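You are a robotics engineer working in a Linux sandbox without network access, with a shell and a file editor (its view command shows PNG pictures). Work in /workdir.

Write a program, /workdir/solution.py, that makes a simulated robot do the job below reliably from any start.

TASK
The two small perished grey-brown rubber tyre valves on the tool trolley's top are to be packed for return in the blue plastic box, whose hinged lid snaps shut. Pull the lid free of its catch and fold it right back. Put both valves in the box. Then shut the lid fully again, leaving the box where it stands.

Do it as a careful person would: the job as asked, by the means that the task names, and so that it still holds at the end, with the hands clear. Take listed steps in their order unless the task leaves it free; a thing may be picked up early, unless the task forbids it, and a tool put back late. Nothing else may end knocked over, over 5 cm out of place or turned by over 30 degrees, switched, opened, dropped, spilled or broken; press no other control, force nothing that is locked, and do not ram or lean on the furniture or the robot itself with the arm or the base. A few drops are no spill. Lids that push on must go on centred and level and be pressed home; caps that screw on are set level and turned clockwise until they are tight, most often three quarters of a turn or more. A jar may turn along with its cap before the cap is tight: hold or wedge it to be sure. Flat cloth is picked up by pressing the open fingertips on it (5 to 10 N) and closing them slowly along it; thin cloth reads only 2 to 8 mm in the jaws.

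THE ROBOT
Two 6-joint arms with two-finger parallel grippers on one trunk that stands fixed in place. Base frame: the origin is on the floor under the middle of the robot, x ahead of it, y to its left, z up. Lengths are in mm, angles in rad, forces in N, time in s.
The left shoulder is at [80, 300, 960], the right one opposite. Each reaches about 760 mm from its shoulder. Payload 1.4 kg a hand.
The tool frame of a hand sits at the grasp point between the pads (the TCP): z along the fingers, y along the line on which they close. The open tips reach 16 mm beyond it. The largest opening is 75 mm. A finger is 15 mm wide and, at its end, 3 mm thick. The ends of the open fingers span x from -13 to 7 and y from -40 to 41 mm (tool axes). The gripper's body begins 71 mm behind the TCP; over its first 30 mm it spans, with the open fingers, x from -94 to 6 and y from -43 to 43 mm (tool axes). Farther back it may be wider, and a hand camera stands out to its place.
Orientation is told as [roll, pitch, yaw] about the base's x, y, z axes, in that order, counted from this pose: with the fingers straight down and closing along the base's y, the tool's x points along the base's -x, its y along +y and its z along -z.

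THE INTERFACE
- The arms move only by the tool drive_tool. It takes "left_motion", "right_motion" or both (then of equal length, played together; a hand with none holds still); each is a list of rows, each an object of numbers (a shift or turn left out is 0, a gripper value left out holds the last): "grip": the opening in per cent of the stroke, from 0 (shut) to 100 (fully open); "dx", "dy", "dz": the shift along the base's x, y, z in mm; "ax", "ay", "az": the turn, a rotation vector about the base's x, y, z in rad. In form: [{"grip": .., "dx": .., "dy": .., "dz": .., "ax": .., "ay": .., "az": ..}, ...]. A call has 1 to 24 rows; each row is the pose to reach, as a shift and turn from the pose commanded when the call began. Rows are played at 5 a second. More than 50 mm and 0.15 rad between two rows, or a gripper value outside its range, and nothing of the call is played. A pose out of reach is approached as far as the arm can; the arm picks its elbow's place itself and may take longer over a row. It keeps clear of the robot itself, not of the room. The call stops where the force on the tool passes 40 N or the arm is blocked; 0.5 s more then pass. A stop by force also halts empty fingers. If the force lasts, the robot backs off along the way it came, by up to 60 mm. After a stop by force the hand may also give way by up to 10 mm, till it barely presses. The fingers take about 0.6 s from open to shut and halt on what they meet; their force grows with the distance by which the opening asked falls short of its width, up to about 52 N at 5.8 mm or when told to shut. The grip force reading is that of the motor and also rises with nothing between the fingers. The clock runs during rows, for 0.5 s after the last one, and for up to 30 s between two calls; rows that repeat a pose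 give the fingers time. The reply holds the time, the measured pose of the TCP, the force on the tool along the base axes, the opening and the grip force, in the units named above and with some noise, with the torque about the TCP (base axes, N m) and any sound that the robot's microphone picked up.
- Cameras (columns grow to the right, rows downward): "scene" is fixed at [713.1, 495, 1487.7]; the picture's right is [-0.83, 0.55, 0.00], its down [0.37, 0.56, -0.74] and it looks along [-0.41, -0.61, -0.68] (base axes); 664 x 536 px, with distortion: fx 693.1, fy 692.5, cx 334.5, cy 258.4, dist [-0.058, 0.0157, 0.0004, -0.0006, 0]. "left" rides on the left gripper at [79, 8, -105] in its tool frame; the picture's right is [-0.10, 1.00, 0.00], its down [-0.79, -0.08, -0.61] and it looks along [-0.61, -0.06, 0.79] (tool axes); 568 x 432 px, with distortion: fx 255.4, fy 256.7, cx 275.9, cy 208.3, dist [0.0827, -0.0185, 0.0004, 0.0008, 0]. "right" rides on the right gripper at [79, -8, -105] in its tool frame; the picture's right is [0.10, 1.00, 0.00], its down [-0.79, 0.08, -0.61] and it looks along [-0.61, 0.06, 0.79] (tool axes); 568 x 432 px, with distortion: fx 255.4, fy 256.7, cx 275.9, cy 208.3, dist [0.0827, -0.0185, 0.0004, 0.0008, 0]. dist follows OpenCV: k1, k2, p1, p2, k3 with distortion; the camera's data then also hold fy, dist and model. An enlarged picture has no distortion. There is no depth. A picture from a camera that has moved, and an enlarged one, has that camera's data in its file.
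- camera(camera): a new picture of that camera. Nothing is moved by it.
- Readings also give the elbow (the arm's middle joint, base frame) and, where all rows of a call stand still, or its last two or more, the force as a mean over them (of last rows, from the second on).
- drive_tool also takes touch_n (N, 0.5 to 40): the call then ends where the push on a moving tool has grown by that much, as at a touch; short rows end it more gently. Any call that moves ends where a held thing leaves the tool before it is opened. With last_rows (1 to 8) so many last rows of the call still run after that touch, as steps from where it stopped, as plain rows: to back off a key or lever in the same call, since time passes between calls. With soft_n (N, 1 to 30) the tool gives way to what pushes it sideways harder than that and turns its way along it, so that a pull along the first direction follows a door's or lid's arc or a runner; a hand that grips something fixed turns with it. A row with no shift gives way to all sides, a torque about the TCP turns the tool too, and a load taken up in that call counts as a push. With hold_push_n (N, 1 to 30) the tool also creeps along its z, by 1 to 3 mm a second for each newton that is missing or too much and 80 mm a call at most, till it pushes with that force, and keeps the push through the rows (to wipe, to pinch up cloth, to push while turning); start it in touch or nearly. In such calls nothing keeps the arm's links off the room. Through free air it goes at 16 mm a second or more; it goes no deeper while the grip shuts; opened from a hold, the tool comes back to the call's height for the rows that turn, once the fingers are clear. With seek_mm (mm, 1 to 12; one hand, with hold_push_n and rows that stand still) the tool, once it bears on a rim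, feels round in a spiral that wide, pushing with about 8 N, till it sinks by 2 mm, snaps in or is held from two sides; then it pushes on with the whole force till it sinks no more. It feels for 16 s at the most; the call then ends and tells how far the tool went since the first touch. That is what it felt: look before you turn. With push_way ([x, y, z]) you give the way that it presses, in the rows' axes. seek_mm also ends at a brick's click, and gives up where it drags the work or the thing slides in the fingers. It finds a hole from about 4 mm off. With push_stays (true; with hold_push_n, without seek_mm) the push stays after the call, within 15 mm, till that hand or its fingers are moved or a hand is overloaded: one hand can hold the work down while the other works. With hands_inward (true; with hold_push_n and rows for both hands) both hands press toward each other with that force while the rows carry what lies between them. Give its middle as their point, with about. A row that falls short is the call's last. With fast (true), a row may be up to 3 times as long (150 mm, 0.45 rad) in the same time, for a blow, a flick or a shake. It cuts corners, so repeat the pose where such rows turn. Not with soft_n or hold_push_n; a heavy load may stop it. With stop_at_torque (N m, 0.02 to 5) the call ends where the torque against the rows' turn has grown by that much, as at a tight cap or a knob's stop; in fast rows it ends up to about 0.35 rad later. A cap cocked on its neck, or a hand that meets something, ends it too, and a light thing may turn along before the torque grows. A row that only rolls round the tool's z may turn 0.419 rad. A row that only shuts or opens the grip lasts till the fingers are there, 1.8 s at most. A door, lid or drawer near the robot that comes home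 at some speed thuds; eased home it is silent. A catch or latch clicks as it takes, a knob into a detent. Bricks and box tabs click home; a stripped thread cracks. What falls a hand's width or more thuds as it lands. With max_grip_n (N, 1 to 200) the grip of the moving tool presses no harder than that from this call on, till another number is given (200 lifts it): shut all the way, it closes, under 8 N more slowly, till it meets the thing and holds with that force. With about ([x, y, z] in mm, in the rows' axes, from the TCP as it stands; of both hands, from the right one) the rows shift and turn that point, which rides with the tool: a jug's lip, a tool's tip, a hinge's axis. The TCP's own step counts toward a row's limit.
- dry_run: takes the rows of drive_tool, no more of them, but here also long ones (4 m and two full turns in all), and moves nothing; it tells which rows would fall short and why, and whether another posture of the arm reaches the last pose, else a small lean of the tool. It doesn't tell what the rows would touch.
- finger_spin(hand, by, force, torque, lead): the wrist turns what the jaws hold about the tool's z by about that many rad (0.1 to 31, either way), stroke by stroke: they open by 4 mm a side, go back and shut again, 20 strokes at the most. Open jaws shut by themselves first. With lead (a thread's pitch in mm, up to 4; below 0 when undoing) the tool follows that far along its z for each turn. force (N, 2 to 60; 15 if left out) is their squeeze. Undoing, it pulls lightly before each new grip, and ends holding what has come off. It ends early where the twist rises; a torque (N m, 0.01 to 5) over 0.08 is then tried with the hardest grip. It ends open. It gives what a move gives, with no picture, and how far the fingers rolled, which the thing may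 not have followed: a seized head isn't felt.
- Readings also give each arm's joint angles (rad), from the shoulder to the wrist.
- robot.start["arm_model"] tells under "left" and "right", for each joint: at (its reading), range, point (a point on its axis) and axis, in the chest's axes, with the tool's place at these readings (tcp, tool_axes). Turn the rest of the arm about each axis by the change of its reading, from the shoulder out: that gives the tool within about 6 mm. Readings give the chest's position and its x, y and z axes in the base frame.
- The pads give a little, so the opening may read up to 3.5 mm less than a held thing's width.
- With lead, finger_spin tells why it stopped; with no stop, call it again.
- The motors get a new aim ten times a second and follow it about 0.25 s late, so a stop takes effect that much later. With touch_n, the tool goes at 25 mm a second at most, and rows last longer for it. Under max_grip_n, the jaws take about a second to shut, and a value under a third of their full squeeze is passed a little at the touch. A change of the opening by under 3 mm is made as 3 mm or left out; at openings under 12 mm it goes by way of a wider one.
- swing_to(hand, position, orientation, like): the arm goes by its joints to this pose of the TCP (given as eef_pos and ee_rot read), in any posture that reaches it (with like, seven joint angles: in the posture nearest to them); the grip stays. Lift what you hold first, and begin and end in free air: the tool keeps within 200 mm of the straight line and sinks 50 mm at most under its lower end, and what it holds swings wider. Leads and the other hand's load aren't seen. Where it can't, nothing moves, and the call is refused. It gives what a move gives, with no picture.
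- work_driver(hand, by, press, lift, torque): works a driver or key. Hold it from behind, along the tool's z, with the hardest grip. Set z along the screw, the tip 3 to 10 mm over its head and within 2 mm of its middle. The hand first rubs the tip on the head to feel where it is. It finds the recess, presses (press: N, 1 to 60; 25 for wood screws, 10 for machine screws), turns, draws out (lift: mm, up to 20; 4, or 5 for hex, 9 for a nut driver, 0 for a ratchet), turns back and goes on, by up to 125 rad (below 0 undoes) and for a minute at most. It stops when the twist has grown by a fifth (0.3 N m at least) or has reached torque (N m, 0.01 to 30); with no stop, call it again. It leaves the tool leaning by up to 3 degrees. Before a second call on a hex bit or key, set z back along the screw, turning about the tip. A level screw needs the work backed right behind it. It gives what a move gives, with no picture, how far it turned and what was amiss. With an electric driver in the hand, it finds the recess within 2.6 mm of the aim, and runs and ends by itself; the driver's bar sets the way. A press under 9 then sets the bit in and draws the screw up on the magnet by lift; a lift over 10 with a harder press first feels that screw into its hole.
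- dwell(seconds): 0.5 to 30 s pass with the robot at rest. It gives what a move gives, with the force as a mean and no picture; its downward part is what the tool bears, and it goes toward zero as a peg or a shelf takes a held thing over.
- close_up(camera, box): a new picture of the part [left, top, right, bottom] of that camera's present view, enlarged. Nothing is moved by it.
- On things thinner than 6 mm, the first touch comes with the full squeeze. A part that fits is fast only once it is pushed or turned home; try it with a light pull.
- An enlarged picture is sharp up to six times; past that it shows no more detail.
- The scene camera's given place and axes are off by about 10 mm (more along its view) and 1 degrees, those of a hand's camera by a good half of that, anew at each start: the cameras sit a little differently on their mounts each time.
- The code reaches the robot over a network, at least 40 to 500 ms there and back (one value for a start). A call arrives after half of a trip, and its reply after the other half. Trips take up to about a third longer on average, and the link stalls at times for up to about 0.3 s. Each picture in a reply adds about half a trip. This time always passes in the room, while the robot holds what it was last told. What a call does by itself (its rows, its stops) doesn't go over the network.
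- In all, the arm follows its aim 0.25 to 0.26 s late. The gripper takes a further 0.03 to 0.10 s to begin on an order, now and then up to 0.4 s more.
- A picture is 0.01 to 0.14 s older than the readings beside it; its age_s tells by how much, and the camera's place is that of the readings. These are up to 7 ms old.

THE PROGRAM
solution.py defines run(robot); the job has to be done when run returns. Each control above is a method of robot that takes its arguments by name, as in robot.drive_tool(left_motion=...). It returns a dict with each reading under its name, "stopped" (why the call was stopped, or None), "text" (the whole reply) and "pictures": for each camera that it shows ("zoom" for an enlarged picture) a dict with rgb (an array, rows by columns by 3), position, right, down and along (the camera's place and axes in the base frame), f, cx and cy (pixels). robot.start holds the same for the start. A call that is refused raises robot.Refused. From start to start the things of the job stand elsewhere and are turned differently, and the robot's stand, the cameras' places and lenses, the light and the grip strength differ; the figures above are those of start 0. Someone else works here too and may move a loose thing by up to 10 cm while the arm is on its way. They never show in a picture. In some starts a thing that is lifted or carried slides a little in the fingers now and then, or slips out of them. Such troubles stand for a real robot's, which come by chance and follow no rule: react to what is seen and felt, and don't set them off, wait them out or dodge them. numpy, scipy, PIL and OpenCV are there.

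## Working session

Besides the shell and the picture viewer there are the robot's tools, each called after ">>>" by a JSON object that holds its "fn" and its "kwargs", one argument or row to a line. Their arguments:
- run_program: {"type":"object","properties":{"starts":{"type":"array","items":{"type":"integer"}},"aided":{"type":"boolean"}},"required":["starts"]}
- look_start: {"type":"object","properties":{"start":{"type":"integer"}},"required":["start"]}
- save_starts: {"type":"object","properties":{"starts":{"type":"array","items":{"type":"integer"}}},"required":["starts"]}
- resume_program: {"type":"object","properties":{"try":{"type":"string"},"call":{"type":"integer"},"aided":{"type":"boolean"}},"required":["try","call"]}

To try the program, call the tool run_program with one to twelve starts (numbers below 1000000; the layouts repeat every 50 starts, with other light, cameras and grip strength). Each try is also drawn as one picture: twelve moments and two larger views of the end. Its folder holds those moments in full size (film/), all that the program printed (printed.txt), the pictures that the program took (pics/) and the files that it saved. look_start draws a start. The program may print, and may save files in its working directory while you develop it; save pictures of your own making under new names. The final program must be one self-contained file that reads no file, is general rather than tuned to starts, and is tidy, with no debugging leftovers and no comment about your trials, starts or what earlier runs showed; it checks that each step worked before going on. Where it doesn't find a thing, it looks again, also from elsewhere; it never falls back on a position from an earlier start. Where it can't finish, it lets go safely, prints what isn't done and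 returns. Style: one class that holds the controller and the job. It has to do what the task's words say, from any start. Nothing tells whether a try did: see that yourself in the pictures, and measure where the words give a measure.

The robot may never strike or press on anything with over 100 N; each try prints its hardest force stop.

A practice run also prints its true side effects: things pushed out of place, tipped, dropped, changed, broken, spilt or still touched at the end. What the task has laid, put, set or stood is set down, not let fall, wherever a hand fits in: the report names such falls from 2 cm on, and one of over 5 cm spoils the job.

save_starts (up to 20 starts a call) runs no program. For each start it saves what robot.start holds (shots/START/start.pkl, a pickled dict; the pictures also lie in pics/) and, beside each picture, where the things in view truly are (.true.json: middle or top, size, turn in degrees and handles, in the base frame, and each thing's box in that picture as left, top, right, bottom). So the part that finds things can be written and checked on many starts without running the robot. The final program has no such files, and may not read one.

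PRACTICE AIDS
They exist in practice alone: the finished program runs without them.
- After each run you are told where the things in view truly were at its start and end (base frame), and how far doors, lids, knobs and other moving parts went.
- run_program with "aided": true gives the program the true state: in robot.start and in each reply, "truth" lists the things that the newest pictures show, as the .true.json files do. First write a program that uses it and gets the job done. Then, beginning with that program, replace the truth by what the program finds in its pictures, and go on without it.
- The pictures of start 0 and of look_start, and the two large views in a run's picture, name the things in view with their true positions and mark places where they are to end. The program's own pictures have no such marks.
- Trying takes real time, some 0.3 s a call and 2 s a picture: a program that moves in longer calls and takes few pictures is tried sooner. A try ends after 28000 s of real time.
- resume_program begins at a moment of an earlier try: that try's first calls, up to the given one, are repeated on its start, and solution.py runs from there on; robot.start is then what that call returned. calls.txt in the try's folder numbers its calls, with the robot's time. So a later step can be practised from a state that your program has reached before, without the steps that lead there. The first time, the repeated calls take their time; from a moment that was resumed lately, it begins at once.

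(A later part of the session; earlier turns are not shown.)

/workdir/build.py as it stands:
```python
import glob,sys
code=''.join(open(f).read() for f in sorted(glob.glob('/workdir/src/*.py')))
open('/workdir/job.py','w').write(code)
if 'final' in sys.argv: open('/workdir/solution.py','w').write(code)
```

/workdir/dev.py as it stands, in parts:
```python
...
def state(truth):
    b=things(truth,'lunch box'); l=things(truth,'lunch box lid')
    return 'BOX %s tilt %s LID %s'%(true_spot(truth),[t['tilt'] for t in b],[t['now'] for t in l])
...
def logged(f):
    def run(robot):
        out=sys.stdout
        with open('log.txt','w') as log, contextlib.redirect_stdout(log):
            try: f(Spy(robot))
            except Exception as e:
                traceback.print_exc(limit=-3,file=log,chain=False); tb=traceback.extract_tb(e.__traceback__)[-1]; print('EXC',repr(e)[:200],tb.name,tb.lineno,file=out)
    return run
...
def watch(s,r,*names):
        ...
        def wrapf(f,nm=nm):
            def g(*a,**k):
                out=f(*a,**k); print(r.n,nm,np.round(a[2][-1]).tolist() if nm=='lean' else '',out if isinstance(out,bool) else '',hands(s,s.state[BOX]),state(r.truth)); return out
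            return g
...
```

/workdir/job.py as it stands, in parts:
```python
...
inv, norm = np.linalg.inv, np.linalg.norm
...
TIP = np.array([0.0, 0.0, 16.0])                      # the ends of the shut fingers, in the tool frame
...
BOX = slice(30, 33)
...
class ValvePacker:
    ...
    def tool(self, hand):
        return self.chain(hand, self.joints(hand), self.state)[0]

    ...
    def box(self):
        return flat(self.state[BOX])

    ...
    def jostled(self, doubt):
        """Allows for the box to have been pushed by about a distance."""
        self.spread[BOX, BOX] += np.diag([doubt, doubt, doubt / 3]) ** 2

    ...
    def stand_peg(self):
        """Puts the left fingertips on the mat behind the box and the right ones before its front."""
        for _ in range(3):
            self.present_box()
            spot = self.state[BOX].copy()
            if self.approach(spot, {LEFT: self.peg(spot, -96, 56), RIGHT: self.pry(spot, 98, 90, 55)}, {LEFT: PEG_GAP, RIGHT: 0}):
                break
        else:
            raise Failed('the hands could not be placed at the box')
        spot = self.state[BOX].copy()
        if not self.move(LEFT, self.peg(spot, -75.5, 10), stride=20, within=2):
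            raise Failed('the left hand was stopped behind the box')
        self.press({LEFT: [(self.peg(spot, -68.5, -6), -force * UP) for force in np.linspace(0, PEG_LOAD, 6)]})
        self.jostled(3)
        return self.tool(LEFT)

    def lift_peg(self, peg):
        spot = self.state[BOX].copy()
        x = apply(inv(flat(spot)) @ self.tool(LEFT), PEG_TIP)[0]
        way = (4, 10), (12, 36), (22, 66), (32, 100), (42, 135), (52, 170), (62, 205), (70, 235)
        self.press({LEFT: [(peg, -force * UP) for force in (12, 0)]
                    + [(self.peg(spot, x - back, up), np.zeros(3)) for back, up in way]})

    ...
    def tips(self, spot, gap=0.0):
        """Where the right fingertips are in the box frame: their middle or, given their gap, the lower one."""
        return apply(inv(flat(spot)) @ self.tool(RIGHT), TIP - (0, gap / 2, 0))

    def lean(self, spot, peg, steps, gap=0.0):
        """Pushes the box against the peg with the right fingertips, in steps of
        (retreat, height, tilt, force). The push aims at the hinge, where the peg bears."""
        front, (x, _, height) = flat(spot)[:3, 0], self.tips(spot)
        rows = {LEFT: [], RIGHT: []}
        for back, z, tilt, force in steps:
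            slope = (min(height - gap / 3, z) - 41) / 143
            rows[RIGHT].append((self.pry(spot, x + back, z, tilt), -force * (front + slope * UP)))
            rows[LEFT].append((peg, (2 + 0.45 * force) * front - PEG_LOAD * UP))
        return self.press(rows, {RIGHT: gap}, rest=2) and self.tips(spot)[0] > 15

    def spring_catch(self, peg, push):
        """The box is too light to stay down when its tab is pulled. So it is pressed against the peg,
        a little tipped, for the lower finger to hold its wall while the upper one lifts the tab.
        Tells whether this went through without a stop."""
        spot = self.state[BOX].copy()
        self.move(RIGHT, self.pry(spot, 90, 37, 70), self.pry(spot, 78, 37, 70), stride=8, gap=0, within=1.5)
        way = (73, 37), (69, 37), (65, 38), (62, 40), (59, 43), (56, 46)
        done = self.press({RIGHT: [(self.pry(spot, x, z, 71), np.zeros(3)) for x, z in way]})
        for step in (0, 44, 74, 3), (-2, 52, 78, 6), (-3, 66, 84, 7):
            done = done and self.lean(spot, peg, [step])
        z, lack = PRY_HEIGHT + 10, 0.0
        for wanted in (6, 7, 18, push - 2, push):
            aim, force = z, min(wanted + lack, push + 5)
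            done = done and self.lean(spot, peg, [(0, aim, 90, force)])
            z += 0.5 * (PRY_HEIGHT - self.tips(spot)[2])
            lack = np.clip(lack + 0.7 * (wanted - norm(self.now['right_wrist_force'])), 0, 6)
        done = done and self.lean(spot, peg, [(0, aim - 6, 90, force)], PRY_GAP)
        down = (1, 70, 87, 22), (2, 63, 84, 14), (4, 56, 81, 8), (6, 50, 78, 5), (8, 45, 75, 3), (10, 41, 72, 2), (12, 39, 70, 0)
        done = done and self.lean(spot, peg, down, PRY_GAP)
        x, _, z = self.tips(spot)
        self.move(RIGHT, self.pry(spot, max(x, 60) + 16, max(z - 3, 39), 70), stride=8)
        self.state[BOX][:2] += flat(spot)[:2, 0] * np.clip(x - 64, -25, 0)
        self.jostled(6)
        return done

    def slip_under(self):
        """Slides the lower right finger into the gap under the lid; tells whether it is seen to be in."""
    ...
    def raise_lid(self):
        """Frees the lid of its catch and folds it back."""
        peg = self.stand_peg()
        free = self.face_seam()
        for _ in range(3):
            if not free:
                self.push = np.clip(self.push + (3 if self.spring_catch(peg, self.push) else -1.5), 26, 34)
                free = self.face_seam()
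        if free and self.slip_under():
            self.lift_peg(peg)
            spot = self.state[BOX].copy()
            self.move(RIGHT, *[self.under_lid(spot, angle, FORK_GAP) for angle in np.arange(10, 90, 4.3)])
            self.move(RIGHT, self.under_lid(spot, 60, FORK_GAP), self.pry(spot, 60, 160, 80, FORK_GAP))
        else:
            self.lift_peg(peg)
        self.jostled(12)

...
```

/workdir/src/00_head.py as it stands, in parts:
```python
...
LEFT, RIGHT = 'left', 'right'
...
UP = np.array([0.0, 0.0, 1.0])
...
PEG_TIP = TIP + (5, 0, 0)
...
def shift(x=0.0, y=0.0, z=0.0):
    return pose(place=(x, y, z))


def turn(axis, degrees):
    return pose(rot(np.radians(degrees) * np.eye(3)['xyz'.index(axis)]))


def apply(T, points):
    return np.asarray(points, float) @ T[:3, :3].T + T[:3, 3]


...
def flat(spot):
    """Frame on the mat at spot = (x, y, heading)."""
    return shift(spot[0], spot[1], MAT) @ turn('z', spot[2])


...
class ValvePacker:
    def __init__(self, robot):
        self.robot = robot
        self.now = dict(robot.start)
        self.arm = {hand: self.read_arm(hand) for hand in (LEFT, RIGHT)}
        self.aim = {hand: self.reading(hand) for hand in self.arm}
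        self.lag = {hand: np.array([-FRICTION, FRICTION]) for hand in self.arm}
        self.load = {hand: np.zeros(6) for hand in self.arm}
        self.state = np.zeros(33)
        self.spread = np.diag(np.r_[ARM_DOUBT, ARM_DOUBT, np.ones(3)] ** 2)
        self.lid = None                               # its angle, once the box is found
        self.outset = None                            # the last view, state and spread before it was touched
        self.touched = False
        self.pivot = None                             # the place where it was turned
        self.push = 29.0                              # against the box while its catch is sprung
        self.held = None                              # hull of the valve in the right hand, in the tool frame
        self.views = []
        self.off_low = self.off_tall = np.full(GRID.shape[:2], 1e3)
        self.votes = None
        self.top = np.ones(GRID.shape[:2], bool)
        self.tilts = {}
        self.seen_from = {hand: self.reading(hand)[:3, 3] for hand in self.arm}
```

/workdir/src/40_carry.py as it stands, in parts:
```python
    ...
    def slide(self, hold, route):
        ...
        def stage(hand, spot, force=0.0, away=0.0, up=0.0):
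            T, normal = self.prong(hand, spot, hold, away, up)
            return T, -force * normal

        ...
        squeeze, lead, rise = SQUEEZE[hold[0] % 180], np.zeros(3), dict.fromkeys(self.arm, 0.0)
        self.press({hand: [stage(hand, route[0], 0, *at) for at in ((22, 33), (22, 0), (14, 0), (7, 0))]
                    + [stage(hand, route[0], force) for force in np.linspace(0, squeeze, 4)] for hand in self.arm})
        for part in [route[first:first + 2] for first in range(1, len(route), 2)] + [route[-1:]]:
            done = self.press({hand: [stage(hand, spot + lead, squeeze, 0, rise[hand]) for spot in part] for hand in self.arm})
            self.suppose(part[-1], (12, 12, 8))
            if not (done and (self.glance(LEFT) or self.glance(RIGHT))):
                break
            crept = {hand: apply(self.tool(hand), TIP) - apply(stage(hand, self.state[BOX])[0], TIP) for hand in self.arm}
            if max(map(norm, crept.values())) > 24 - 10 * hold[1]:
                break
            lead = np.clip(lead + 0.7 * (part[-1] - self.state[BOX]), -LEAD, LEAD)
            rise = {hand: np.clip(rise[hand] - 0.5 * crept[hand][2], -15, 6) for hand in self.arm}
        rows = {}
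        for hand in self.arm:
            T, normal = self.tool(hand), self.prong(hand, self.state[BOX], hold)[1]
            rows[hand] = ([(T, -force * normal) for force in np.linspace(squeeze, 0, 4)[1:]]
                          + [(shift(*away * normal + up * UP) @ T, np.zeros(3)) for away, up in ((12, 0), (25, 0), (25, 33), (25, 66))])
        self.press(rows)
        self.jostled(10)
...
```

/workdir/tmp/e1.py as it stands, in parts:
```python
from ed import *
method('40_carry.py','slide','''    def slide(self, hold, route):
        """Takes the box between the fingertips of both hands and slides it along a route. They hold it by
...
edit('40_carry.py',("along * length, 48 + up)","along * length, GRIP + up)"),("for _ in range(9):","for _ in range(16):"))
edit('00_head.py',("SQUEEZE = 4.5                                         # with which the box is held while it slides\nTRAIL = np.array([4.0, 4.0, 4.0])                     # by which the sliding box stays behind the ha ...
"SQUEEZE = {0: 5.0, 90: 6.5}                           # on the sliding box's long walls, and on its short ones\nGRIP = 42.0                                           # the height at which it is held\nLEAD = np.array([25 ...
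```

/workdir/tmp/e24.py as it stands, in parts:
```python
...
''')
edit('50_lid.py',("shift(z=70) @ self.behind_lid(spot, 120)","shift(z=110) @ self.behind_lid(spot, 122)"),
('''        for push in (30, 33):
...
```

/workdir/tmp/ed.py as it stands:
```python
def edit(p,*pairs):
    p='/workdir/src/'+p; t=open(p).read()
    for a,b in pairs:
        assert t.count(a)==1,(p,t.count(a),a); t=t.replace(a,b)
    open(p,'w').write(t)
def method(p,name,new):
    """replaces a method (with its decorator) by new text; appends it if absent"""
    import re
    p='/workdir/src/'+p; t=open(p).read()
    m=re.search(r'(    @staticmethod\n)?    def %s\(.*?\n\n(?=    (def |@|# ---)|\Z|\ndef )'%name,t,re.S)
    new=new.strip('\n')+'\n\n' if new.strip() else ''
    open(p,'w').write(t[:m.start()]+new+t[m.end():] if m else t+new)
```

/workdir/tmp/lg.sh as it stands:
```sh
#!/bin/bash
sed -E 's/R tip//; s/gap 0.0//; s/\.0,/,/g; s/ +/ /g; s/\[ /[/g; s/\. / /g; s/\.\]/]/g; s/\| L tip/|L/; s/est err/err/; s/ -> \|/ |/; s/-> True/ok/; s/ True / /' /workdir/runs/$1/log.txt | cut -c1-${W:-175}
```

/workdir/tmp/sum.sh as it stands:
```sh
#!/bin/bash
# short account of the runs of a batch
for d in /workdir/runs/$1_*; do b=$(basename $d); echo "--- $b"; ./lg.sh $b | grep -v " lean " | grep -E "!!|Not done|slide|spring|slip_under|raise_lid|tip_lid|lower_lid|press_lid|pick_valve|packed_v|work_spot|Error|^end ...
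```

```bash
cd /workdir/tmp; ./lg.sh 062_start77
```

```text
[0 t62] work_spot[] -> [530 150 -108] | err [-1.1 1 1.3] sd [7 7.1 0.8] | BOX [608 145 179] tilt [0] LID [-0.0]
 slide (270, 0) [607 146 180] -> [530 150 240] 17
 g 3 lr 1 [608 145 179] e [-1 0 1] [5 -136 109] [-4 127 110]
 g 6 l 1 [596 147 -180] e [-7 -3 -0] [9 -102 45] [18 100 37]
 g 8 l 1 [562 148 -179] e [-6 -1 1] [10 -104 44] [17 100 41]
 g 10 l 1 [538 150 -180] e [-6 -1 0] [11 -104 44] [18 100 39]
 g 12 l 1 [539 151 -173] e [-7 -2 -0] [13 -106 42] [18 100 36]
 g 14 l 1 [537 154 -159] e [-7 -2 0] [15 -107 41] [14 98 31]
 g 16 l 1 [537 157 -145] e [-7 -2 1] [14 -109 38] [12 98 38]
 g 18 l 1 [532 154 -133] e [-6 -2 1] [14 -109 40] [7 101 31]
 g 20 l 1 [534 158 -123] e [-5 -4 0] [14 -109 41] [4 112 38]
 g 22 l 1 [533 155 -120] e [-5 -4 1] [15 -109 40] [3 115 40]
 g 25 lr 1 [533 155 -120] e [-3 -1 1] [15 -132 104] [5 137 93]
[25 t98] slide[(270, 0), '.'] | err [-2.6 -0.8 0.9] sd [4 3.9 0.5] | BOX [533 155 -120] tilt [0] LID [-0.0]
[28 t107] home[] -> [604.9 147 179.8] | err [-2.6 -0.9 0.7] sd [4 3.9 0.5] | BOX [533 155 -120] tilt [0] LID [-0.0]
 slide (270, 1) [530 154 241] -> [605 147 180] 19
 g 31 lr 1 [533 155 -120] e [-3 -1 1] [37 -131 105] [33 137 110]
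 g 34 l 1 [533 149 -125] e [-4 -3 0] [33 -107 42] [38 101 27]
 g 37 lr 1 [533 150 -125] e [-3 -2 0] [37 -130 112] [40 126 89]
[37 t120] slide[(270, 1), '.'] | err [-3 -1.7 0.3] sd [4 3.9 0.5] | BOX [533 150 -125] tilt [0] LID [-0.0]
 slide (270, 0) [530 148 235] -> [605 147 180] 18
 g 40 lr 1 [533 150 -125] e [-4 -2 0] [4 -132 112] [4 136 97]
 g 43 l 1 [535 151 -130] e [-3 -4 0] [4 -106 44] [1 99 44]
 g 45 l 1 [533 151 -140] e [-3 -3 -0] [2 -105 43] [3 98 43]
 g 47 l 1 [535 152 -149] e [-4 -4 -0] [1 -106 43] [11 97 31]
 g 49 l 1 [532 151 -165] e [-5 -3 -0] [2 -103 41] [12 98 34]
 g 51 l 0 [536 154 -173] e [-6 -4 -2] [-1 -103 40] [13 98 45]
 g 52 r 0 [536 154 -173] e [-6 -4 -2] [-1 -103 40] [13 98 45]
 g 55 lr 1 [535 154 -174] e [-2 0 -0] [0 -125 101] [11 122 115]
[55 t140] slide[(270, 0), '.'] | err [-2.3 0.3 -0.2] sd [4 3.9 0.5] | BOX [535 154 -174] tilt [0] LID [-0.0]
 slide (270, 0) [533 154 186] -> [605 147 180] 7
 g 58 lr 1 [535 154 -174] e [-2 0 -0] [1 -128 102] [3 126 107]
 g 61 l 1 [557 150 -176] e [-4 -4 0] [1 -102 38] [5 99 38]
 g 63 l 1 [577 150 -179] e [-2 -3 0] [0 -102 38] [2 99 36]
 g 65 l 1 [609 149 -180] e [-2 -3 -0] [-2 -101 47] [3 99 39]
 g 67 l 1 [608 148 -180] e [-2 -2 -1] [-3 -102 48] [3 98 40]
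 g 70 lr 1 [607 148 -180] e [-1 1 -1] [-4 -127 119] [-2 123 112]
[70 t158] slide[(270, 0), '.'] | err [-1 0.8 -0.7] sd [3.7 3.6 0.5] | BOX [607 148 -180] tilt [0] LID [-0.0]
[73 t165] home[] -> [607.4 146.6 179 ] | err [-1 0.8 -0.6] sd [3.7 3.6 0.5] | BOX [607 148 -180] tilt [0] LID [-0.0]
```

```bash
cd /workdir/tmp; cat > e2.py <<'E'
from ed import *
edit('40_carry.py',("""            crept = {hand: apply(self.tool(hand), TIP) - apply(stage(hand, self.state[BOX])[0], TIP) for hand in self.arm}
            if max(map(norm, crept.values())) > 24 - 10 * hold[1]:
                break
""","""            walls = inv(self.box() @ turn('z', hold[0]))
            crept = {hand: apply(walls @ self.tool(hand), TIP) - apply(walls @ stage(hand, self.state[BOX])[0], TIP)
                     for hand in self.arm}
            if any(abs(inward) > 20 or abs(along) > 22 - 10 * hold[1] or up > 16 for inward, along, up in crept.values()):
                break
"""))
E
python e2.py; cd ..; python build.py; cat > solution.py <<'E'
import sys; sys.path.insert(0,'/workdir')
from dev import *
run=logged(full)
E
cp solution.py tmp/devsol.py; cd tmp; ./sum.sh 059 | head -120
```

```text
--- 059_start60
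[34] work_spot[] -> [530 140 -108]  BOX [477 30 179] LID [-0.0]
[41] slide[(270, 0)]  BOX [523 128 -131] LID [-0.0]
[48] slide[(180, 0)]  BOX [523 138 -107] LID [-0.0]
[70] spring_catch['.', 29.0] ok  BOX [529 141 -102] LID [2.6]
[77] slip_under[] ok  BOX [529 141 -102] LID [4.5]
[80] raise_lid[]  BOX [529 140 -102] LID [105.0]
[95] pick_valve [[577, -154, 779], [18, -24, -54]] gap 13.6
[105] packed_valves [[518, 151, 783]] gap 26.6
[119] pick_valve [[633, -238, 779], [24, -36, 108]] gap 10.6
[129] packed_valves [[518, 151, 783], [573, 139, 783]] gap 27.4
[134] lower_lid[]  BOX [530 140 -102] LID [2.6]
[142] press_lid[] ok  BOX [530 140 -102] LID [-0.0]
[157] slide[(180, 0)]  BOX [525 136 -147] LID [-0.0]
[164] slide[(270, 0)]  BOX [491 33 -180] LID [-0.0]
end 168 BOX None tilt [] LID [-0.0]
--- 059_start61
[36] work_spot[] -> [540 140 -108]  BOX [610 172 -98] LID [-0.0]
[43] slide[(180, 0)]  BOX [579 132 -99] LID [-0.0]
[49] slide[(180, 0)]  BOX [554 140 -109] LID [-0.0]
[74] spring_catch['.', 29.0] ok  BOX [561 147 -107] LID [2.6]
[84] slip_under[] ok  BOX [560 147 -108] LID [5.0]
[87] raise_lid[]  BOX [560 146 -108] LID [105.0]
[100] pick_valve [[563, -103, 779], [21, -24, -48]] gap 13.4
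[110] packed_valves [[531, 157, 783]] gap 27.4
[126] pick_valve [[535, -86, 779], [6, -6, -108]] gap 16.3
[137] packed_valves [[530, 157, 783], [613, 134, 783]] gap 27.2
[142] lower_lid[]  BOX [560 146 -108] LID [2.6]
[149] press_lid[] ok  BOX [560 146 -108] LID [-0.0]
[164] slide[(180, 0)]  BOX [603 177 -97] LID [-0.0]
end 168 BOX [603 177 -97] LID [-0.0]
--- 059_start66
[34] work_spot[] -> [450 150 -108]  BOX [460 110 5] LID [-0.0]
[47] slide[(90, 0)]  BOX [450 156 -57] LID [-0.0]
[57] slide[(180, 0)]  BOX [449 155 -106] LID [-0.0]
[88] spring_catch['.', 29.0] ok  BOX [454 168 -104] LID [2.6]
[97] slip_under[] ok  BOX [454 168 -104] LID [3.9]
[100] raise_lid[]  BOX [453 167 -104] LID [105.0]
[114] pick_valve [[477, -58, 779], [0, -6, 102]] gap 13.3
[123] packed_valves [[476, 164, 783]] gap 27.2
[133] pick_valve [[473, -110, 779], [-6, -36, 78]] gap 13.3
[143] packed_valves [[417, 197, 783], [475, 163, 783]] gap 27.4
[148] lower_lid[]  BOX [453 167 -104] LID [2.6]
[155] press_lid[] ok  BOX [453 167 -104] LID [-0.0]
[170] slide[(180, 0)]  BOX [432 162 -2] LID [-0.0]
[176] slide[(90, 0)]  BOX [455 113 8] LID [-0.0]
end 180 BOX [455 113 8] LID [-0.0]
--- 059_start74
[34] work_spot[] -> [480 200 -108]  BOX [527 235 -100] LID [-0.0]
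[41] slide[(180, 0)]  BOX [489 196 -110] LID [-0.0]
[65] spring_catch['.', 29.0] ok  BOX [499 217 -107] LID [2.6]
[73] slip_under[] ok  BOX [499 217 -107] LID [4.0]
[76] raise_lid[]  BOX [498 214 -107] LID [105.0]
[91] pick_valve [[477, -55, 779], [3, -6, -60]] gap 15.1
[101] packed_valves [[482, 238, 783]] gap 27.3
[112] pick_valve None
[123] pick_valve [[394, -67, 779], [-8, -6, 36]] gap 13.8
[132] packed_valves [[482, 237, 783], [517, 204, 783]] gap 26.7
[137] lower_lid[]  BOX [498 214 -107] LID [2.6]
[145] press_lid[] ok  BOX [498 214 -107] LID [-0.0]
[160] slide[(180, 0)]  BOX [521 238 -101] LID [-0.0]
end 164 BOX [521 238 -101] LID [-0.0]
--- 059_start77
[34] work_spot[] -> [530 150 -108]  BOX [608 145 179] LID [-0.0]
[44] slide[(270, 0)]  BOX [656 202 -143] LID [-0.0]
Not done: opening the lid and packing the valves (the box could not be turned within reach of the hands).
Not done: leaving the box where it stood (it is 75 mm and 38 degrees off).
end 57 BOX None tilt [] LID [-0.0]
--- 059_start79
[34] work_spot[] -> [530 120 -108]  BOX [623 205 -42] LID [-0.0]
[41] slide[(90, 0)]  BOX [551 110 -54] LID [-0.0]
[48] slide[(180, 0)]  BOX [535 130 -101] LID [-0.0]
 !! call 71 ['stopped in row 2 (right hand): the force on the tool passed its limit at 40 N (the readings are 
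[72] spring_catch['.', 29.0] -> False  BOX [534 127 -101] tilt [11] LID [0.0]
[90] spring_catch['.', 27.5] ok  BOX [546 133 -95] LID [-0.0]
 !! call 106 ['stopped in row 3 (right hand): the force on the tool passed its limit at 40 N (the readings are
[107] spring_catch['.', 30.5] -> False  BOX [548 138 -94] LID [2.6]
[124] slip_under[] ok  BOX [551 139 -93] LID [5.2]
[127] raise_lid[]  BOX [550 131 -93] LID [105.0]
[146] pick_valve [[642, -76, 779], [39, -12, -18]] gap 13.2
[155] packed_valves [[525, 142, 783]] gap 27.2
[167] pick_valve [[567, -154, 779], [12, -36, -90]] gap 12.8
[177] packed_valves [[525, 142, 783], [592, 121, 783]] gap 26.8
[182] lower_lid[]  BOX [549 119 -95] LID [2.6]
[189] press_lid[] ok  BOX [550 118 -95] LID [-0.0]
[204] slide[(180, 0)]  BOX [552 148 -43] LID [-0.0]
[211] slide[(90, 0)]  BOX [626 212 -41] LID [-0.0]
end 215 BOX [626 212 -41] LID [-0.0]
```

```bash
cd /workdir/tmp; W=150 ./lg.sh 059_start79 | sed -n '/stand_peg/,/slip_under/p' | sed -E 's/BOX.*tilt/tilt/'
```

```text
[56 t98] stand_peg[] | err [-6.4 -0.6 -0.5] sd [6.7 6.7 1.1] | tilt [0] LID [-0.0]
[58 t100] face_seam[] -> False | err [-6 2 -0.8] sd [6.7 6.3 0.8] | tilt [0] LID [-0.0]
64 lean [0, 44, 74, 3] [60.8 2.3 44.1] th 74 F [3.3 0.5 1.7] |L [-66.7 -14.9 0.2] F [-3.9 -1.5 25.4] tilt [1] LID [0.0]
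65 lean [-2, 52, 78, 6] [56.8 1.4 55.7] th 79 F [5.1 -0.1 2.8] |L [-66.1 -24.1 -0 ] F [-4.8 0.5 25.9] tilt [6] LID [-0.0]
66 lean [-3, 66, 84, 7] [52.7 0.4 65.2] th 84 F [8 -1.7 2.9] |L [-64.7 -27 -0.5] F [-7 1.9 27.9] tilt [11] LID [-0.0]
67 lean [0, 83, 90, 6.0] [52.1 0 71.5] th 89 F [7.3 -5.1 5.1] |L [-64.7 -26.8 -0.6] F [-4.9 -1.3 27.7] tilt [13] LID [-0.0]
68 lean [0, 84, 90, 7.0] [51.8 -0.5 72.3] th 89 F [3.5 2.6 -3.4] |L [-64.7 -26.9 -0.2] F [-5.9 3.2 24.6] tilt [13] LID [-0.0]
69 lean [0, 84, 90, 19.0] [49.2 -0 72.5] th 89 F [14.8 0 1.4] |L [-63.3 -27 -0.1] F [-12 1.4 25.4] tilt [14] LID [-0.0]
70 lean [0, 84, 90, 30.0] [43.6 2.7 81 ] th 89 F [24.4 2 3.8] |L [-61.6 -27.2 0.7] F [-17.4 1.4 22.8] tilt [18] LID [-0.0]
 !! call 71 ['stopped in row 2 (right hand): the force on the tool passed its limit at 40 N (the readings are from after the stop); the commanded pose
71 lean [0, 80, 90, 34.0] False [47.5 3.4 78.4] th 90 F [0.5 3.6 -2.2] |L [-65.9 -22.2 5.1] F [-2.7 5.8 1.7] tilt [16] LID [0.0]
[72 t117] spring_catch['.', 29.0] -> False | err [-1.6 21.2 -0.8] sd [9 8.7 2.1] | tilt [11] LID [0.0]
[74 t118] face_seam[] -> False | err [-6.7 2.8 -0.2] sd [9 6.4 0.8] | tilt [0] LID [0.0]
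80 lean [0, 44, 74, 3] [55.1 4.2 48.7] th 74 F [4.4 0.6 2.6] |L [-68.6 -28.5 -3.8] F [-4.1 -1.6 28.2] tilt [7] LID [-0.0]
81 lean [-2, 52, 78, 6] [51.1 3 55.8] th 78 F [8.5 -2.3 3.8] |L [-68.6 -27.1 -0.7] F [-6.1 2.7 27.5] tilt [10] LID [-0.0]
82 lean [-3, 66, 84, 7] [48.5 2 59.5] th 83 F [10.5 -1.5 2 ] |L [-68.6 -27.2 -2.4] F [-6.2 -0.5 28.3] tilt [12] LID [-0.0]
83 lean [0, 83, 90, 6.0] [47.7 0.7 68.5] th 88 F [6.7 -2.5 1.9] |L [-68.7 -26.8 -0.5] F [-7.2 0.6 26.4] tilt [16] LID [-0.0]
84 lean [0, 85, 90, 7.0] [47 1 71.4] th 89 F [6.5 0.4 -2.6] |L [-68.6 -27 -0.5] F [-7 1.4 27.7] tilt [16] LID [-0.0]
85 lean [0, 86, 90, 18.0] [44.5 -0.4 71 ] th 88 F [16.2 1.8 -0.6] |L [-66.8 -28 -2.5] F [-12.3 1.3 28.1] tilt [17] LID [-0.0]
86 lean [0, 87, 90, 27.0] [38.2 2 83.2] th 89 F [23.5 0.3 2.4] |L [-66.5 -26.9 -0.2] F [-14.7 0.5 24.7] tilt [22] LID [-0.0]
87 lean [0, 82, 90, 30.0] [27.5 4.9 102.1] th 92 F [27.6 -1.2 13.6] |L [-66.2 -26.6 -0.2] F [-19.2 2.7 24.7] tilt [32] LID [-0.0]
88 lean [0, 76, 90, 30.0] [22.6 15.9 113.7] th 93 gap 22.8 F [31.1 -1.5 12.3] |L [-67.8 -25.8 -0.8] F [-20 1.2 25.8] tilt [33] LID [
89 lean [12, 39, 70, 0] [47.5 27 62.1] th 72 gap 24.0 F [8.7 -0 2.4] |L [-70.7 -26.3 -1.1] F [-3.7 -1.5 26.8] tilt [9] LID [-0.0]
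[90 t141] spring_catch['.', 27.5] ok | err [-14.1 12.1 -4.2] sd [10.8 8.8 2.1] | tilt [0] LID [-0.0]
[92 t142] face_seam[] -> False | err [-14.5 1.7 -0.6] sd [10.8 6.4 0.9] | tilt [0] LID [-0.0]
98 lean [0, 44, 74, 3] [61.1 2 45.8] th 73 F [0.3 6.6 -3.1] |L [-64.5 -24.7 -0.8] F [-3.3 1.1 26.5] tilt [7] LID [-0.0]
99 lean [-2, 52, 78, 6] [57.7 2.2 52.5] th 77 F [7.8 -2.5 2.8] |L [-64.2 -25.1 -2.1] F [-5.7 -0.9 28.3] tilt [11] LID [-0.0]
100 lean [-3, 66, 84, 7] [55.7 2.2 55.1] th 83 F [6.8 1.7 0.8] |L [-64.7 -23.9 -0.2] F [-4.8 -1.8 26 ] tilt [12] LID [-0.0]
101 lean [0, 83, 90, 6.0] [52.5 1.8 75.6] th 89 F [6.6 -4.7 2.8] |L [-64.8 -24.4 -0.5] F [-6.1 3.4 26.9] tilt [20] LID [-0.0]
102 lean [0, 82, 90, 7.0] [52.5 1.6 71 ] th 89 F [10.5 -5.4 3.2] |L [-64.4 -24.9 -2.3] F [-6.7 -1 27.4] tilt [19] LID [-0.0]
103 lean [0, 83, 90, 18.0] [47.7 2.4 77 ] th 89 F [17.4 -0.9 0.3] |L [-63.6 -24.3 -0.6] F [-11.5 0.6 26.8] tilt [21] LID [-0.0]
104 lean [0, 81, 90, 29.0] [43.7 0.9 70.3] th 89 F [31.5 -3.9 9.4] |L [-62.3 -24.1 -0.6] F [-18.6 1.3 28.5] tilt [19] LID [-0.0]
105 lean [0, 82, 90, 30.0] [41.2 1.6 78.5] th 89 F [25.6 4.3 2.5] |L [-62 -23.8 -0.1] F [-19.4 -1.3 24.8] tilt [22] LID [-0.0]
 !! call 106 ['stopped in row 3 (right hand): the force on the tool passed its limit at 40 N (the readings are from after the stop); the commanded pos
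106 lean [0, 76, 90, 30.0] False [47 3.3 78 ] th 90 gap 24.0 F [2.1 1.4 -0.8] |L [-66.1 -21.7 4.4] F [-2.7 2.7 3.5] tilt [3] LID [6.
[107 t161] spring_catch['.', 30.5] -> False | err [-14.8 13.5 -1.6] sd [12.3 8.8 2.2] | tilt [0] LID [2.6]
[109 t162] face_seam[] ok | err [-14 0.7 -0 ] sd [8.6 6.3 0.9] | tilt [0] LID [2.6]
[124 t178] slip_under[] ok | err [-13.4 3.6 -0.1] sd [8.3 6.4 0.6] | tilt [0] LID [5.2]
```

```bash
cd /workdir; python build.py final; wc -l solution.py; head -c 600 solution.py; cat build.py
```

```text
1447 solution.py
"""Pack two tyre valves into the snap-lid box on the tool trolley.

Lengths are in mm, angles in degrees unless they are joint angles, forces in N. Poses are 4 x 4
matrices. The box frame lies on the mat under the box's middle, with x toward the lid's tab.
"""
import functools
import itertools

import cv2
import numpy as np
from scipy import ndimage
from scipy.spatial.transform import Rotation

inv, norm = np.linalg.inv, np.linalg.norm

LEFT, RIGHT = 'left', 'right'
OTHER = {LEFT: RIGHT, RIGHT: LEFT}
UP = np.array([0.0, 0.0, 1.0])
DOWN = np.diag([-1.0, 1.0, -1.0])                     # the tooimport glob,sys
code=''.join(open(f).read() for f in sorted(glob.glob('/workdir/src/*.py')))
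open('/workdir/job.py','w').write(code)
if 'final' in sys.argv: open('/workdir/solution.py','w').write(code)
```

```bash
cd /workdir/tmp; for d in ../runs/05[4-9]_*; do b=$(basename $d); [ -f $d/log.txt ] || continue; W=200 ./lg.sh $b | grep -E " lean |stand_peg|spring" | awk -v b=$b '/stand_peg/{match($0,/BOX \[[^]]*\]/); printf "\n%s %s ", b, substr($0,RSTART,RLENGTH)} / lean \[0, 44|lean \[-3|lean \[12/{match($0,/\|L \[[^]]*\]/); printf "%s", substr($0,RSTART+2,RLENGTH-2)} /spring/{match($0,/tilt.*/); printf " %s;", substr($0,RSTART,RLENGTH)}'; done | sed -E 's/\.[0-9]//g; s/tilt \[0\] //g'
```

```text
054_start52 BOX [498 167 -119]  [-65 -16 -1] [-64 -18 -1] [-66 -19 -1] LID [2];
054_start52 BOX [473 105 -104] 
054_start52 BOX [468 83 -102] 
054_start55 BOX [551 75 -111]  [-67 -5 -3] [-67 -5 -2] [-74 -5 -3 ] LID [2];
054_start59 BOX [532 141 -118]  [-69 -7 2] [-69 -7 2] [-76 -7 2] LID [2];
054_start61 BOX [551 68 -107]  [-69 -5 0] [-69 -12 0] LID [2];
054_start61 BOX [528 61 -105] 
058_start52 BOX [496 167 -119]  [-72 -3 -2] [-72 -3 -2 ] [-71 -19 -2 ] LID [2];
058_start55 BOX [553 122 -112]  [-68 -8 -4 ] [-68 -8 -3] [-79 -13 -4] LID [2];
058_start61 BOX [553 132 -109]  [-70 -2 1] [-70 -2 1] tilt [8] LID [0]; [-69 -14 -5] [-70 -12 -0] LID [2];
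059_start60 BOX [523 138 -107]  [-63 -24 -2] [-61 -30 -4] [-65 -29 -3] LID [2];
059_start61 BOX [554 140 -109]  [-70 -3 0] [-69 -3 0] [-75 -2 0] LID [2];
059_start66 BOX [449 155 -106]  [-73 -2 -3] [-71 -5 -4] [-76 -2 -3 ] LID [2];
059_start74 BOX [489 196 -110]  [-74 -2 0] [-71 -11 0] [-85 -13 0] LID [2];
059_start79 BOX [535 130 -101]  [-66 -14 0] [-64 -27 -0] tilt [11] LID [0]; [-68 -28 -3] [-68 -27 -2] [-70 -26 -1] LID [-0]; [-64 -24 -0] [-64 -23 -0] LID [2];
```

>>> {"fn": "run_program", "kwargs": {
  "starts": [177]
}}

```text
start 177: the program ran to its end; ended at 384 s after 239 calls; force stops 0; side effects: none; picture: runs/063_start177/film.png
truly, at the start (base frame, mm): lunch box lid middle [605.0, 145.0, 837.0], turned to -0.0 degrees (shut 0.0, open 105.0); perished snap-in valve middle [573.0, -150.0, 779.0], turned -133.0 degrees; perished snap-in valve middle [573.0, -199.0, 779.0], turned -172.0 degrees; leak finder bottle middle [570.0, -295.0, 865.0], turned -110.0 degrees; lunch box middle [608.0, 145.0, 791.0], turned -91.0 degrees; paste brush middle [693.0, -123.0, 778.0], turned -98.0 degrees; fire hose nozzle middle [720.0, -515.0, 975.0], turned -90.0 degrees; sockets drawer middle [538.0, -5.0, 676.0], slid to 0.0 (shut 0.0, open 349.0); spanners drawer middle [538.0, -5.0, 601.0], slid to 0.0 (shut 0.0, open 349.0)
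truly, at the end (base frame, mm): lunch box lid middle [609.0, 154.0, 837.0], turned to -0.0 degrees (shut 0.0, open 105.0); leak finder bottle middle [570.0, -295.0, 865.0], turned -110.0 degrees
truly, parts that move: lunch box lid turns from 0 (shut) to 105 (open) degrees: -0 at the start, -0 to 105 on the way, -0 at the end; sockets drawer slides from 0 (shut) to 349 (open) mm: 0 at the start, 0 to 0 on the way, 0 at the end; spanners drawer slides from 0 (shut) to 349 (open) mm: 0 at the start, 0 to 0 on the way, 0 at the end; valves drawer slides from 0 (shut) to 349 (open) mm: 0 at the start, 0 to 0 on the way, 0 at the end; found parts drawer slides from 0 (shut) to 120 (open) mm: 0 at the start, 0 to 0 on the way, 0 at the end; air tools drawer slides from 0 (shut) to 349 (open) mm: 0 at the start, 0 to 0 on the way, 0 at the end; green air seal drawer slides from 0 (shut) to 120 (open) mm: -0 at the start, -0 to -0 on the way, -0 at the end; purple hub ring drawer slides from 0 (shut) to 120 (open) mm: 0 at the start, 0 to 0 on the way, 0 at the end
```

```bash
cd /workdir/tmp; cp ../solution.py fallback1.py; cat > e3.py <<'E'
from ed import *
edit('50_lid.py',
("""        self.jostled(3)
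        return self.tool(LEFT)

    def lift_peg(self, peg):
        spot = self.state[BOX].copy()
        x = apply(inv(flat(spot)) @ self.tool(LEFT), PEG_TIP)[0]
""","""        self.jostled(3)
        self.stance, self.sidestep = self.tool(LEFT), 0.0

    def lift_peg(self):
        spot, T = self.state[BOX].copy(), self.tool(LEFT)
        x = apply(inv(flat(spot)) @ T, PEG_TIP)[0]
"""),
("[(peg, -force * UP) for force in (12, 0)]","[(T, -force * UP) for force in (12, 0)]"),
("def lean(self, spot, peg, steps, gap=0.0):","def lean(self, spot, steps, gap=0.0):"),
("""        (retreat, height, tilt, force). The push aims at the hinge, where the peg bears.\"\"\"
        front, (x, _, height) = flat(spot)[:3, 0], self.tips(spot)
""","""        (retreat, height, tilt, force). The push aims at the hinge, where the peg bears;
        the peg is steered toward the box's middle, off which it tends to creep.\"\"\"
        (front, side), (x, _, height) = flat(spot)[:3, :2].T, self.tips(spot)
        astray = apply(inv(flat(spot)) @ self.tool(LEFT), PEG_TIP)[1]
        self.sidestep = np.clip(self.sidestep - 0.6 * (astray - np.clip(astray, -4, 4)), -40, 40)
"""),
("rows[LEFT].append((peg, (2","rows[LEFT].append((shift(*self.sidestep * side) @ self.stance, (2"),
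("def spring_catch(self, peg, push):","def spring_catch(self, push):"),
("self.lean(spot, peg, [step])","self.lean(spot, [step])"),
("self.lean(spot, peg, [(0, aim, 90, force)])","self.lean(spot, [(0, aim, 90, force)])"),
("self.lean(spot, peg, [(0, aim - 6","self.lean(spot, [(0, aim - 6"),
("self.lean(spot, peg, down","self.lean(spot, down"),
("peg = self.stand_peg()","self.stand_peg()"),
("self.spring_catch(peg, self.push)","self.spring_catch(self.push)"),
("""        if free and self.slip_under():
            self.lift_peg(peg)
""","""        under = free and self.slip_under()
        self.lift_peg()
        if under:
"""),
("""        else:
            self.lift_peg(peg)
""",""))
edit('00_head.py',("        self.push = 29.0 ","        self.stance, self.sidestep = None, 0.0        # the pose of the peg, and how far beside that it aims\n        self.push = 29.0 "))
E
python e3.py; cd ..; python build.py; sed -i 's/np.round(a\[2\]\[-1\])/np.round(a[1][-1])/' dev.py; cp tmp/devsol.py solution.py; python -m pyflakes job.py
```

```text
python3.13: No module named pyflakes
```

>>> {"fn": "run_program", "kwargs": {
  "starts": [79,62,53,63,69,76],
  "aided": true
}}

```text
start 79: the program ran to its end; ended at 383 s after 256 calls; force stops 0; side effects: none; picture: runs/064_start79/film.png
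truly, at the start (base frame, mm): lunch box lid middle [625.0, 203.0, 837.0], turned to -0.0 degrees (shut 0.0, open 105.0); perished snap-in valve middle [573.0, -100.0, 779.0], turned -133.0 degrees; perished snap-in valve middle [573.0, -149.0, 779.0], turned -172.0 degrees; leak finder bottle middle [570.0, -245.0, 865.0], turned -110.0 degrees; lunch box middle [623.0, 205.0, 791.0], turned 48.0 degrees; sockets drawer middle [538.0, 45.0, 676.0], slid to 0.0 (shut 0.0, open 349.0); paste brush middle [693.0, -73.0, 778.0], turned -98.0 degrees; spanners drawer middle [538.0, 45.0, 601.0], slid to 0.0 (shut 0.0, open 349.0)
truly, at the end (base frame, mm): lunch box lid middle [630.0, 204.0, 837.0], turned to -0.0 degrees (shut 0.0, open 105.0); leak finder bottle middle [570.0, -245.0, 865.0], turned -110.0 degrees; lunch box middle [628.0, 206.0, 791.0], turned 49.0 degrees
truly, parts that move: lunch box lid turns from 0 (shut) to 105 (open) degrees: -0 at the start, -0 to 105 on the way, -0 at the end; sockets drawer slides from 0 (shut) to 349 (open) mm: 0 at the start, 0 to 0 on the way, 0 at the end; spanners drawer slides from 0 (shut) to 349 (open) mm: 0 at the start, 0 to 0 on the way, 0 at the end; valves drawer slides from 0 (shut) to 349 (open) mm: 0 at the start, 0 to 0 on the way, 0 at the end; air tools drawer slides from 0 (shut) to 349 (open) mm: 0 at the start, 0 to 0 on the way, 0 at the end
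FAILED packing both valves 169
end 256 BOX [628. 206. -41.] tilt [0] LID [-0.0]

start 62: the program ran to its end; ended at 324 s after 211 calls; force stops 0; side effects: none; picture: runs/064_start62/film.png
truly, at the start (base frame, mm): lunch box lid middle [565.0, 184.0, 837.0], turned to -0.0 degrees (shut 0.0, open 105.0); perished snap-in valve middle [573.0, -150.0, 779.0], turned -133.0 degrees; perished snap-in valve middle [573.0, -199.0, 779.0], turned -172.0 degrees; leak finder bottle middle [570.0, -295.0, 865.0], turned -110.0 degrees; lunch box middle [563.0, 186.0, 791.0], turned 55.0 degrees; paste brush middle [693.0, -123.0, 778.0], turned -98.0 degrees; sockets drawer middle [538.0, -5.0, 676.0], slid to 0.0 (shut 0.0, open 349.0); spanners drawer middle [538.0, -5.0, 601.0], slid to 0.0 (shut 0.0, open 349.0)
truly, at the end (base frame, mm): lunch box lid middle [569.0, 185.0, 837.0], turned to -0.0 degrees (shut 0.0, open 105.0); leak finder bottle middle [570.0, -295.0, 865.0], turned -110.0 degrees; lunch box middle [567.0, 187.0, 791.0], turned 57.0 degrees
truly, parts that move: lunch box lid turns from 0 (shut) to 105 (open) degrees: -0 at the start, -0 to 105 on the way, -0 at the end; sockets drawer slides from 0 (shut) to 349 (open) mm: 0 at the start, 0 to 0 on the way, 0 at the end; spanners drawer slides from 0 (shut) to 349 (open) mm: 0 at the start, 0 to 0 on the way, 0 at the end; found parts drawer slides from 0 (shut) to 120 (open) mm: 0 at the start, 0 to 0 on the way, 0 at the end; valves drawer slides from 0 (shut) to 349 (open) mm: 0 at the start, 0 to 0 on the way, 0 at the end; air tools drawer slides from 0 (shut) to 349 (open) mm: 0 at the start, 0 to 0 on the way, 0 at the end; green air seal drawer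 slides from 0 (shut) to 120 (open) mm: -0 at the start, -0 to -0 on the way, -0 at the end; purple hub ring drawer slides from 0 (shut) to 120 (open) mm: 0 at the start, 0 to 0 on the way, 0 at the end
end 211 BOX [567. 187. -33.] tilt [0] LID [-0.0]

start 53: the program ran to its end; ended at 421 s after 255 calls; force stops 1, the hardest at 50 N; side effects: none; picture: runs/064_start53/film.png
truly, at the start (base frame, mm): lunch box lid middle [461.0, 204.0, 837.0], turned to -0.0 degrees (shut 0.0, open 105.0); perished snap-in valve middle [523.0, -100.0, 779.0], turned -133.0 degrees; perished snap-in valve middle [523.0, -149.0, 779.0], turned -172.0 degrees; leak finder bottle middle [520.0, -245.0, 865.0], turned -110.0 degrees; lunch box middle [459.0, 206.0, 791.0], turned 53.0 degrees; fire hose nozzle middle [670.0, -465.0, 975.0], turned -90.0 degrees; paste brush middle [643.0, -73.0, 778.0], turned -98.0 degrees; sockets drawer middle [488.0, 45.0, 676.0], slid to 0.0 (shut 0.0, open 349.0); spanners drawer middle [488.0, 45.0, 601.0], slid to 0.0 (shut 0.0, open 349.0); long tyre lever middle [740.0, 45.0, 777.0], turned -88.0 degrees
truly, at the end (base frame, mm): lunch box lid middle [461.0, 204.0, 837.0], turned to -0.0 degrees (shut 0.0, open 105.0); leak finder bottle middle [520.0, -245.0, 865.0], turned -110.0 degrees; lunch box middle [459.0, 206.0, 791.0], turned 50.0 degrees
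truly, parts that move: lunch box lid turns from 0 (shut) to 105 (open) degrees: -0 at the start, -0 to 105 on the way, -0 at the end; sockets drawer slides from 0 (shut) to 349 (open) mm: 0 at the start, 0 to 0 on the way, 0 at the end; spanners drawer slides from 0 (shut) to 349 (open) mm: 0 at the start, 0 to 0 on the way, 0 at the end; valves drawer slides from 0 (shut) to 349 (open) mm: 0 at the start, 0 to 0 on the way, 0 at the end; air tools drawer slides from 0 (shut) to 349 (open) mm: 0 at the start, 0 to 0 on the way, 0 at the end; purple hub ring drawer slides from 0 (shut) to 120 (open) mm: 0 at the start, 0 to 0 on the way, 0 at the end
end 255 BOX [459. 206. -40.] tilt [0] LID [-0.0]

start 63: the program ran to its end; ended at 402 s after 254 calls; force stops 1, the hardest at 42 N; side effects: none; picture: runs/064_start63/film.png
truly, at the start (base frame, mm): lunch box lid middle [401.0, 55.0, 837.0], turned to -0.0 degrees (shut 0.0, open 105.0); perished snap-in valve middle [473.0, -150.0, 779.0], turned -133.0 degrees; perished snap-in valve middle [473.0, -199.0, 779.0], turned -172.0 degrees; leak finder bottle middle [470.0, -295.0, 865.0], turned -110.0 degrees; lunch box middle [403.0, 54.0, 791.0], turned -118.0 degrees; paste brush middle [593.0, -123.0, 778.0], turned -98.0 degrees; sockets drawer middle [438.0, -5.0, 676.0], slid to 0.0 (shut 0.0, open 349.0); fire hose nozzle middle [620.0, -515.0, 975.0], turned -90.0 degrees; spanners drawer middle [438.0, -5.0, 601.0], slid to 0.0 (shut 0.0, open 349.0); long tyre lever middle [690.0, -5.0, 777.0], turned -88.0 degrees
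truly, at the end (base frame, mm): lunch box lid middle [409.0, 59.0, 837.0], turned to -0.0 degrees (shut 0.0, open 105.0); leak finder bottle middle [470.0, -295.0, 865.0], turned -110.0 degrees; lunch box middle [412.0, 57.0, 791.0], turned -117.0 degrees; paste brush middle [593.0, -123.0, 778.0], turned -98.0 degrees
truly, parts that move: lunch box lid turns from 0 (shut) to 105 (open) degrees: -0 at the start, -0 to 105 on the way, -0 at the end; sockets drawer slides from 0 (shut) to 349 (open) mm: 0 at the start, 0 to 0 on the way, 0 at the end; spanners drawer slides from 0 (shut) to 349 (open) mm: 0 at the start, 0 to 0 on the way, 0 at the end; valves drawer slides from 0 (shut) to 349 (open) mm: 0 at the start, 0 to 0 on the way, 0 at the end; air tools drawer slides from 0 (shut) to 349 (open) mm: 0 at the start, 0 to 0 on the way, 0 at the end; found parts drawer slides from 0 (shut) to 120 (open) mm: 0 at the start, 0 to 0 on the way, 0 at the end
end 254 BOX [412.  57. 153.] tilt [0] LID [-0.0]

start 69: the program ran to its end; ended at 222 s after 148 calls; force stops 0; side effects: lunch box was pushed out of place; picture: runs/064_start69/film.png
truly, at the start (base frame, mm): lunch box lid middle [441.0, 75.0, 837.0], turned to -0.0 degrees (shut 0.0, open 105.0); perished snap-in valve middle [523.0, -100.0, 779.0], turned -133.0 degrees; perished snap-in valve middle [523.0, -149.0, 779.0], turned -172.0 degrees; leak finder bottle middle [520.0, -245.0, 865.0], turned -110.0 degrees; lunch box middle [444.0, 74.0, 791.0], turned -107.0 degrees; fire hose nozzle middle [670.0, -465.0, 975.0], turned -90.0 degrees; sockets drawer middle [488.0, 45.0, 676.0], slid to 0.0 (shut 0.0, open 349.0); paste brush middle [643.0, -73.0, 778.0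], turned -98.0 degrees; spanners drawer middle [488.0, 45.0, 601.0], slid to 0.0 (shut 0.0, open 349.0); long tyre lever middle [740.0, 45.0, 777.0], turned -88.0 degrees
truly, at the end (base frame, mm): lunch box lid middle [668.0, -40.0, 854.0], turned to 2.6 degrees (shut 0.0, open 105.0); perished snap-in valve middle [517.0, -116.0, 779.0], turned -91.0 degrees; perished snap-in valve middle [523.0, -149.0, 779.0], turned -172.0 degrees; leak finder bottle middle [520.0, -245.0, 865.0], turned -110.0 degrees
truly, parts that move: lunch box lid turns from 0 (shut) to 105 (open) degrees: -0 at the start, -0 to 31.6 on the way, 2.6 at the end; sockets drawer slides from 0 (shut) to 349 (open) mm: 0 at the start, 0 to 0 on the way, 0 at the end; spanners drawer slides from 0 (shut) to 349 (open) mm: 0 at the start, 0 to 0 on the way, 0 at the end; valves drawer slides from 0 (shut) to 349 (open) mm: 0 at the start, 0 to 0 on the way, 0 at the end; air tools drawer slides from 0 (shut) to 349 (open) mm: 0 at the start, 0 to 0 on the way, 0 at the end
FAILED opening the lid and packing the valves 135
FAILED shutting the lid 135
FAILED leaving the box where it stood 147
end 148 BOX None tilt [] LID [2.6]

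start 76: the program ran to its end; ended at 375 s after 232 calls; force stops 0; side effects: none; picture: runs/064_start76/film.png
truly, at the start (base frame, mm): lunch box lid middle [442.0, 198.0, 837.0], turned to -0.0 degrees (shut 0.0, open 105.0); perished snap-in valve middle [473.0, -50.0, 779.0], turned -133.0 degrees; perished snap-in valve middle [473.0, -99.0, 779.0], turned -172.0 degrees; leak finder bottle middle [470.0, -195.0, 865.0], turned -110.0 degrees; lunch box middle [444.0, 197.0, 791.0], turned -112.0 degrees; sockets drawer middle [438.0, 95.0, 676.0], slid to 0.0 (shut 0.0, open 349.0); paste brush middle [593.0, -23.0, 778.0], turned -98.0 degrees; spanners drawer middle [438.0, 95.0, 601.0], slid to 0.0 (shut 0.0, open 349.0); long tyre lever middle [690.0, 95.0, 777.0], turned -88.0 degrees; fire hose door middle [551.0, -584.0, 1152.0], turned to 0.0 degrees (shut 0.0, open 70.0); valves drawer middle [431.0, 95.0, 510.0], slid to 0.0 (shut 0.0, open 349.0)
truly, at the end (base frame, mm): lunch box lid middle [446.0, 200.0, 837.0], turned to -0.0 degrees (shut 0.0, open 105.0); leak finder bottle middle [470.0, -195.0, 865.0], turned -110.0 degrees; lunch box middle [449.0, 199.0, 791.0], turned -113.0 degrees; fire hose nozzle middle [620.0, -415.0, 975.0], turned -90.0 degrees; fire hose door middle [551.0, -584.0, 1152.0], turned to 0.0 degrees (shut 0.0, open 70.0)
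truly, parts that move: lunch box lid turns from 0 (shut) to 105 (open) degrees: -0 at the start, -0 to 105 on the way, -0 at the end; sockets drawer slides from 0 (shut) to 349 (open) mm: 0 at the start, 0 to 0 on the way, 0 at the end; spanners drawer slides from 0 (shut) to 349 (open) mm: 0 at the start, 0 to 0 on the way, 0 at the end; fire hose door turns from 0 (shut) to 70 (open) degrees: 0 at the start, 0 to 0 on the way, 0 at the end; valves drawer slides from 0 (shut) to 349 (open) mm: 0 at the start, 0 to 0 on the way, 0 at the end; air tools drawer slides from 0 (shut) to 349 (open) mm: 0 at the start, 0 to 0 on the way, 0 at the end; found parts drawer slides from 0 (shut) to 120 (open) mm: 0 at the start, 0 to 0 on the way, 0 at the end; green air seal drawer slides from 0 (shut) to 120 (open) mm: -0 at the start, -0 to -0 on the way, -0 at the end
end 232 BOX [449. 199. 157.] tilt [0] LID [-0.0]
```

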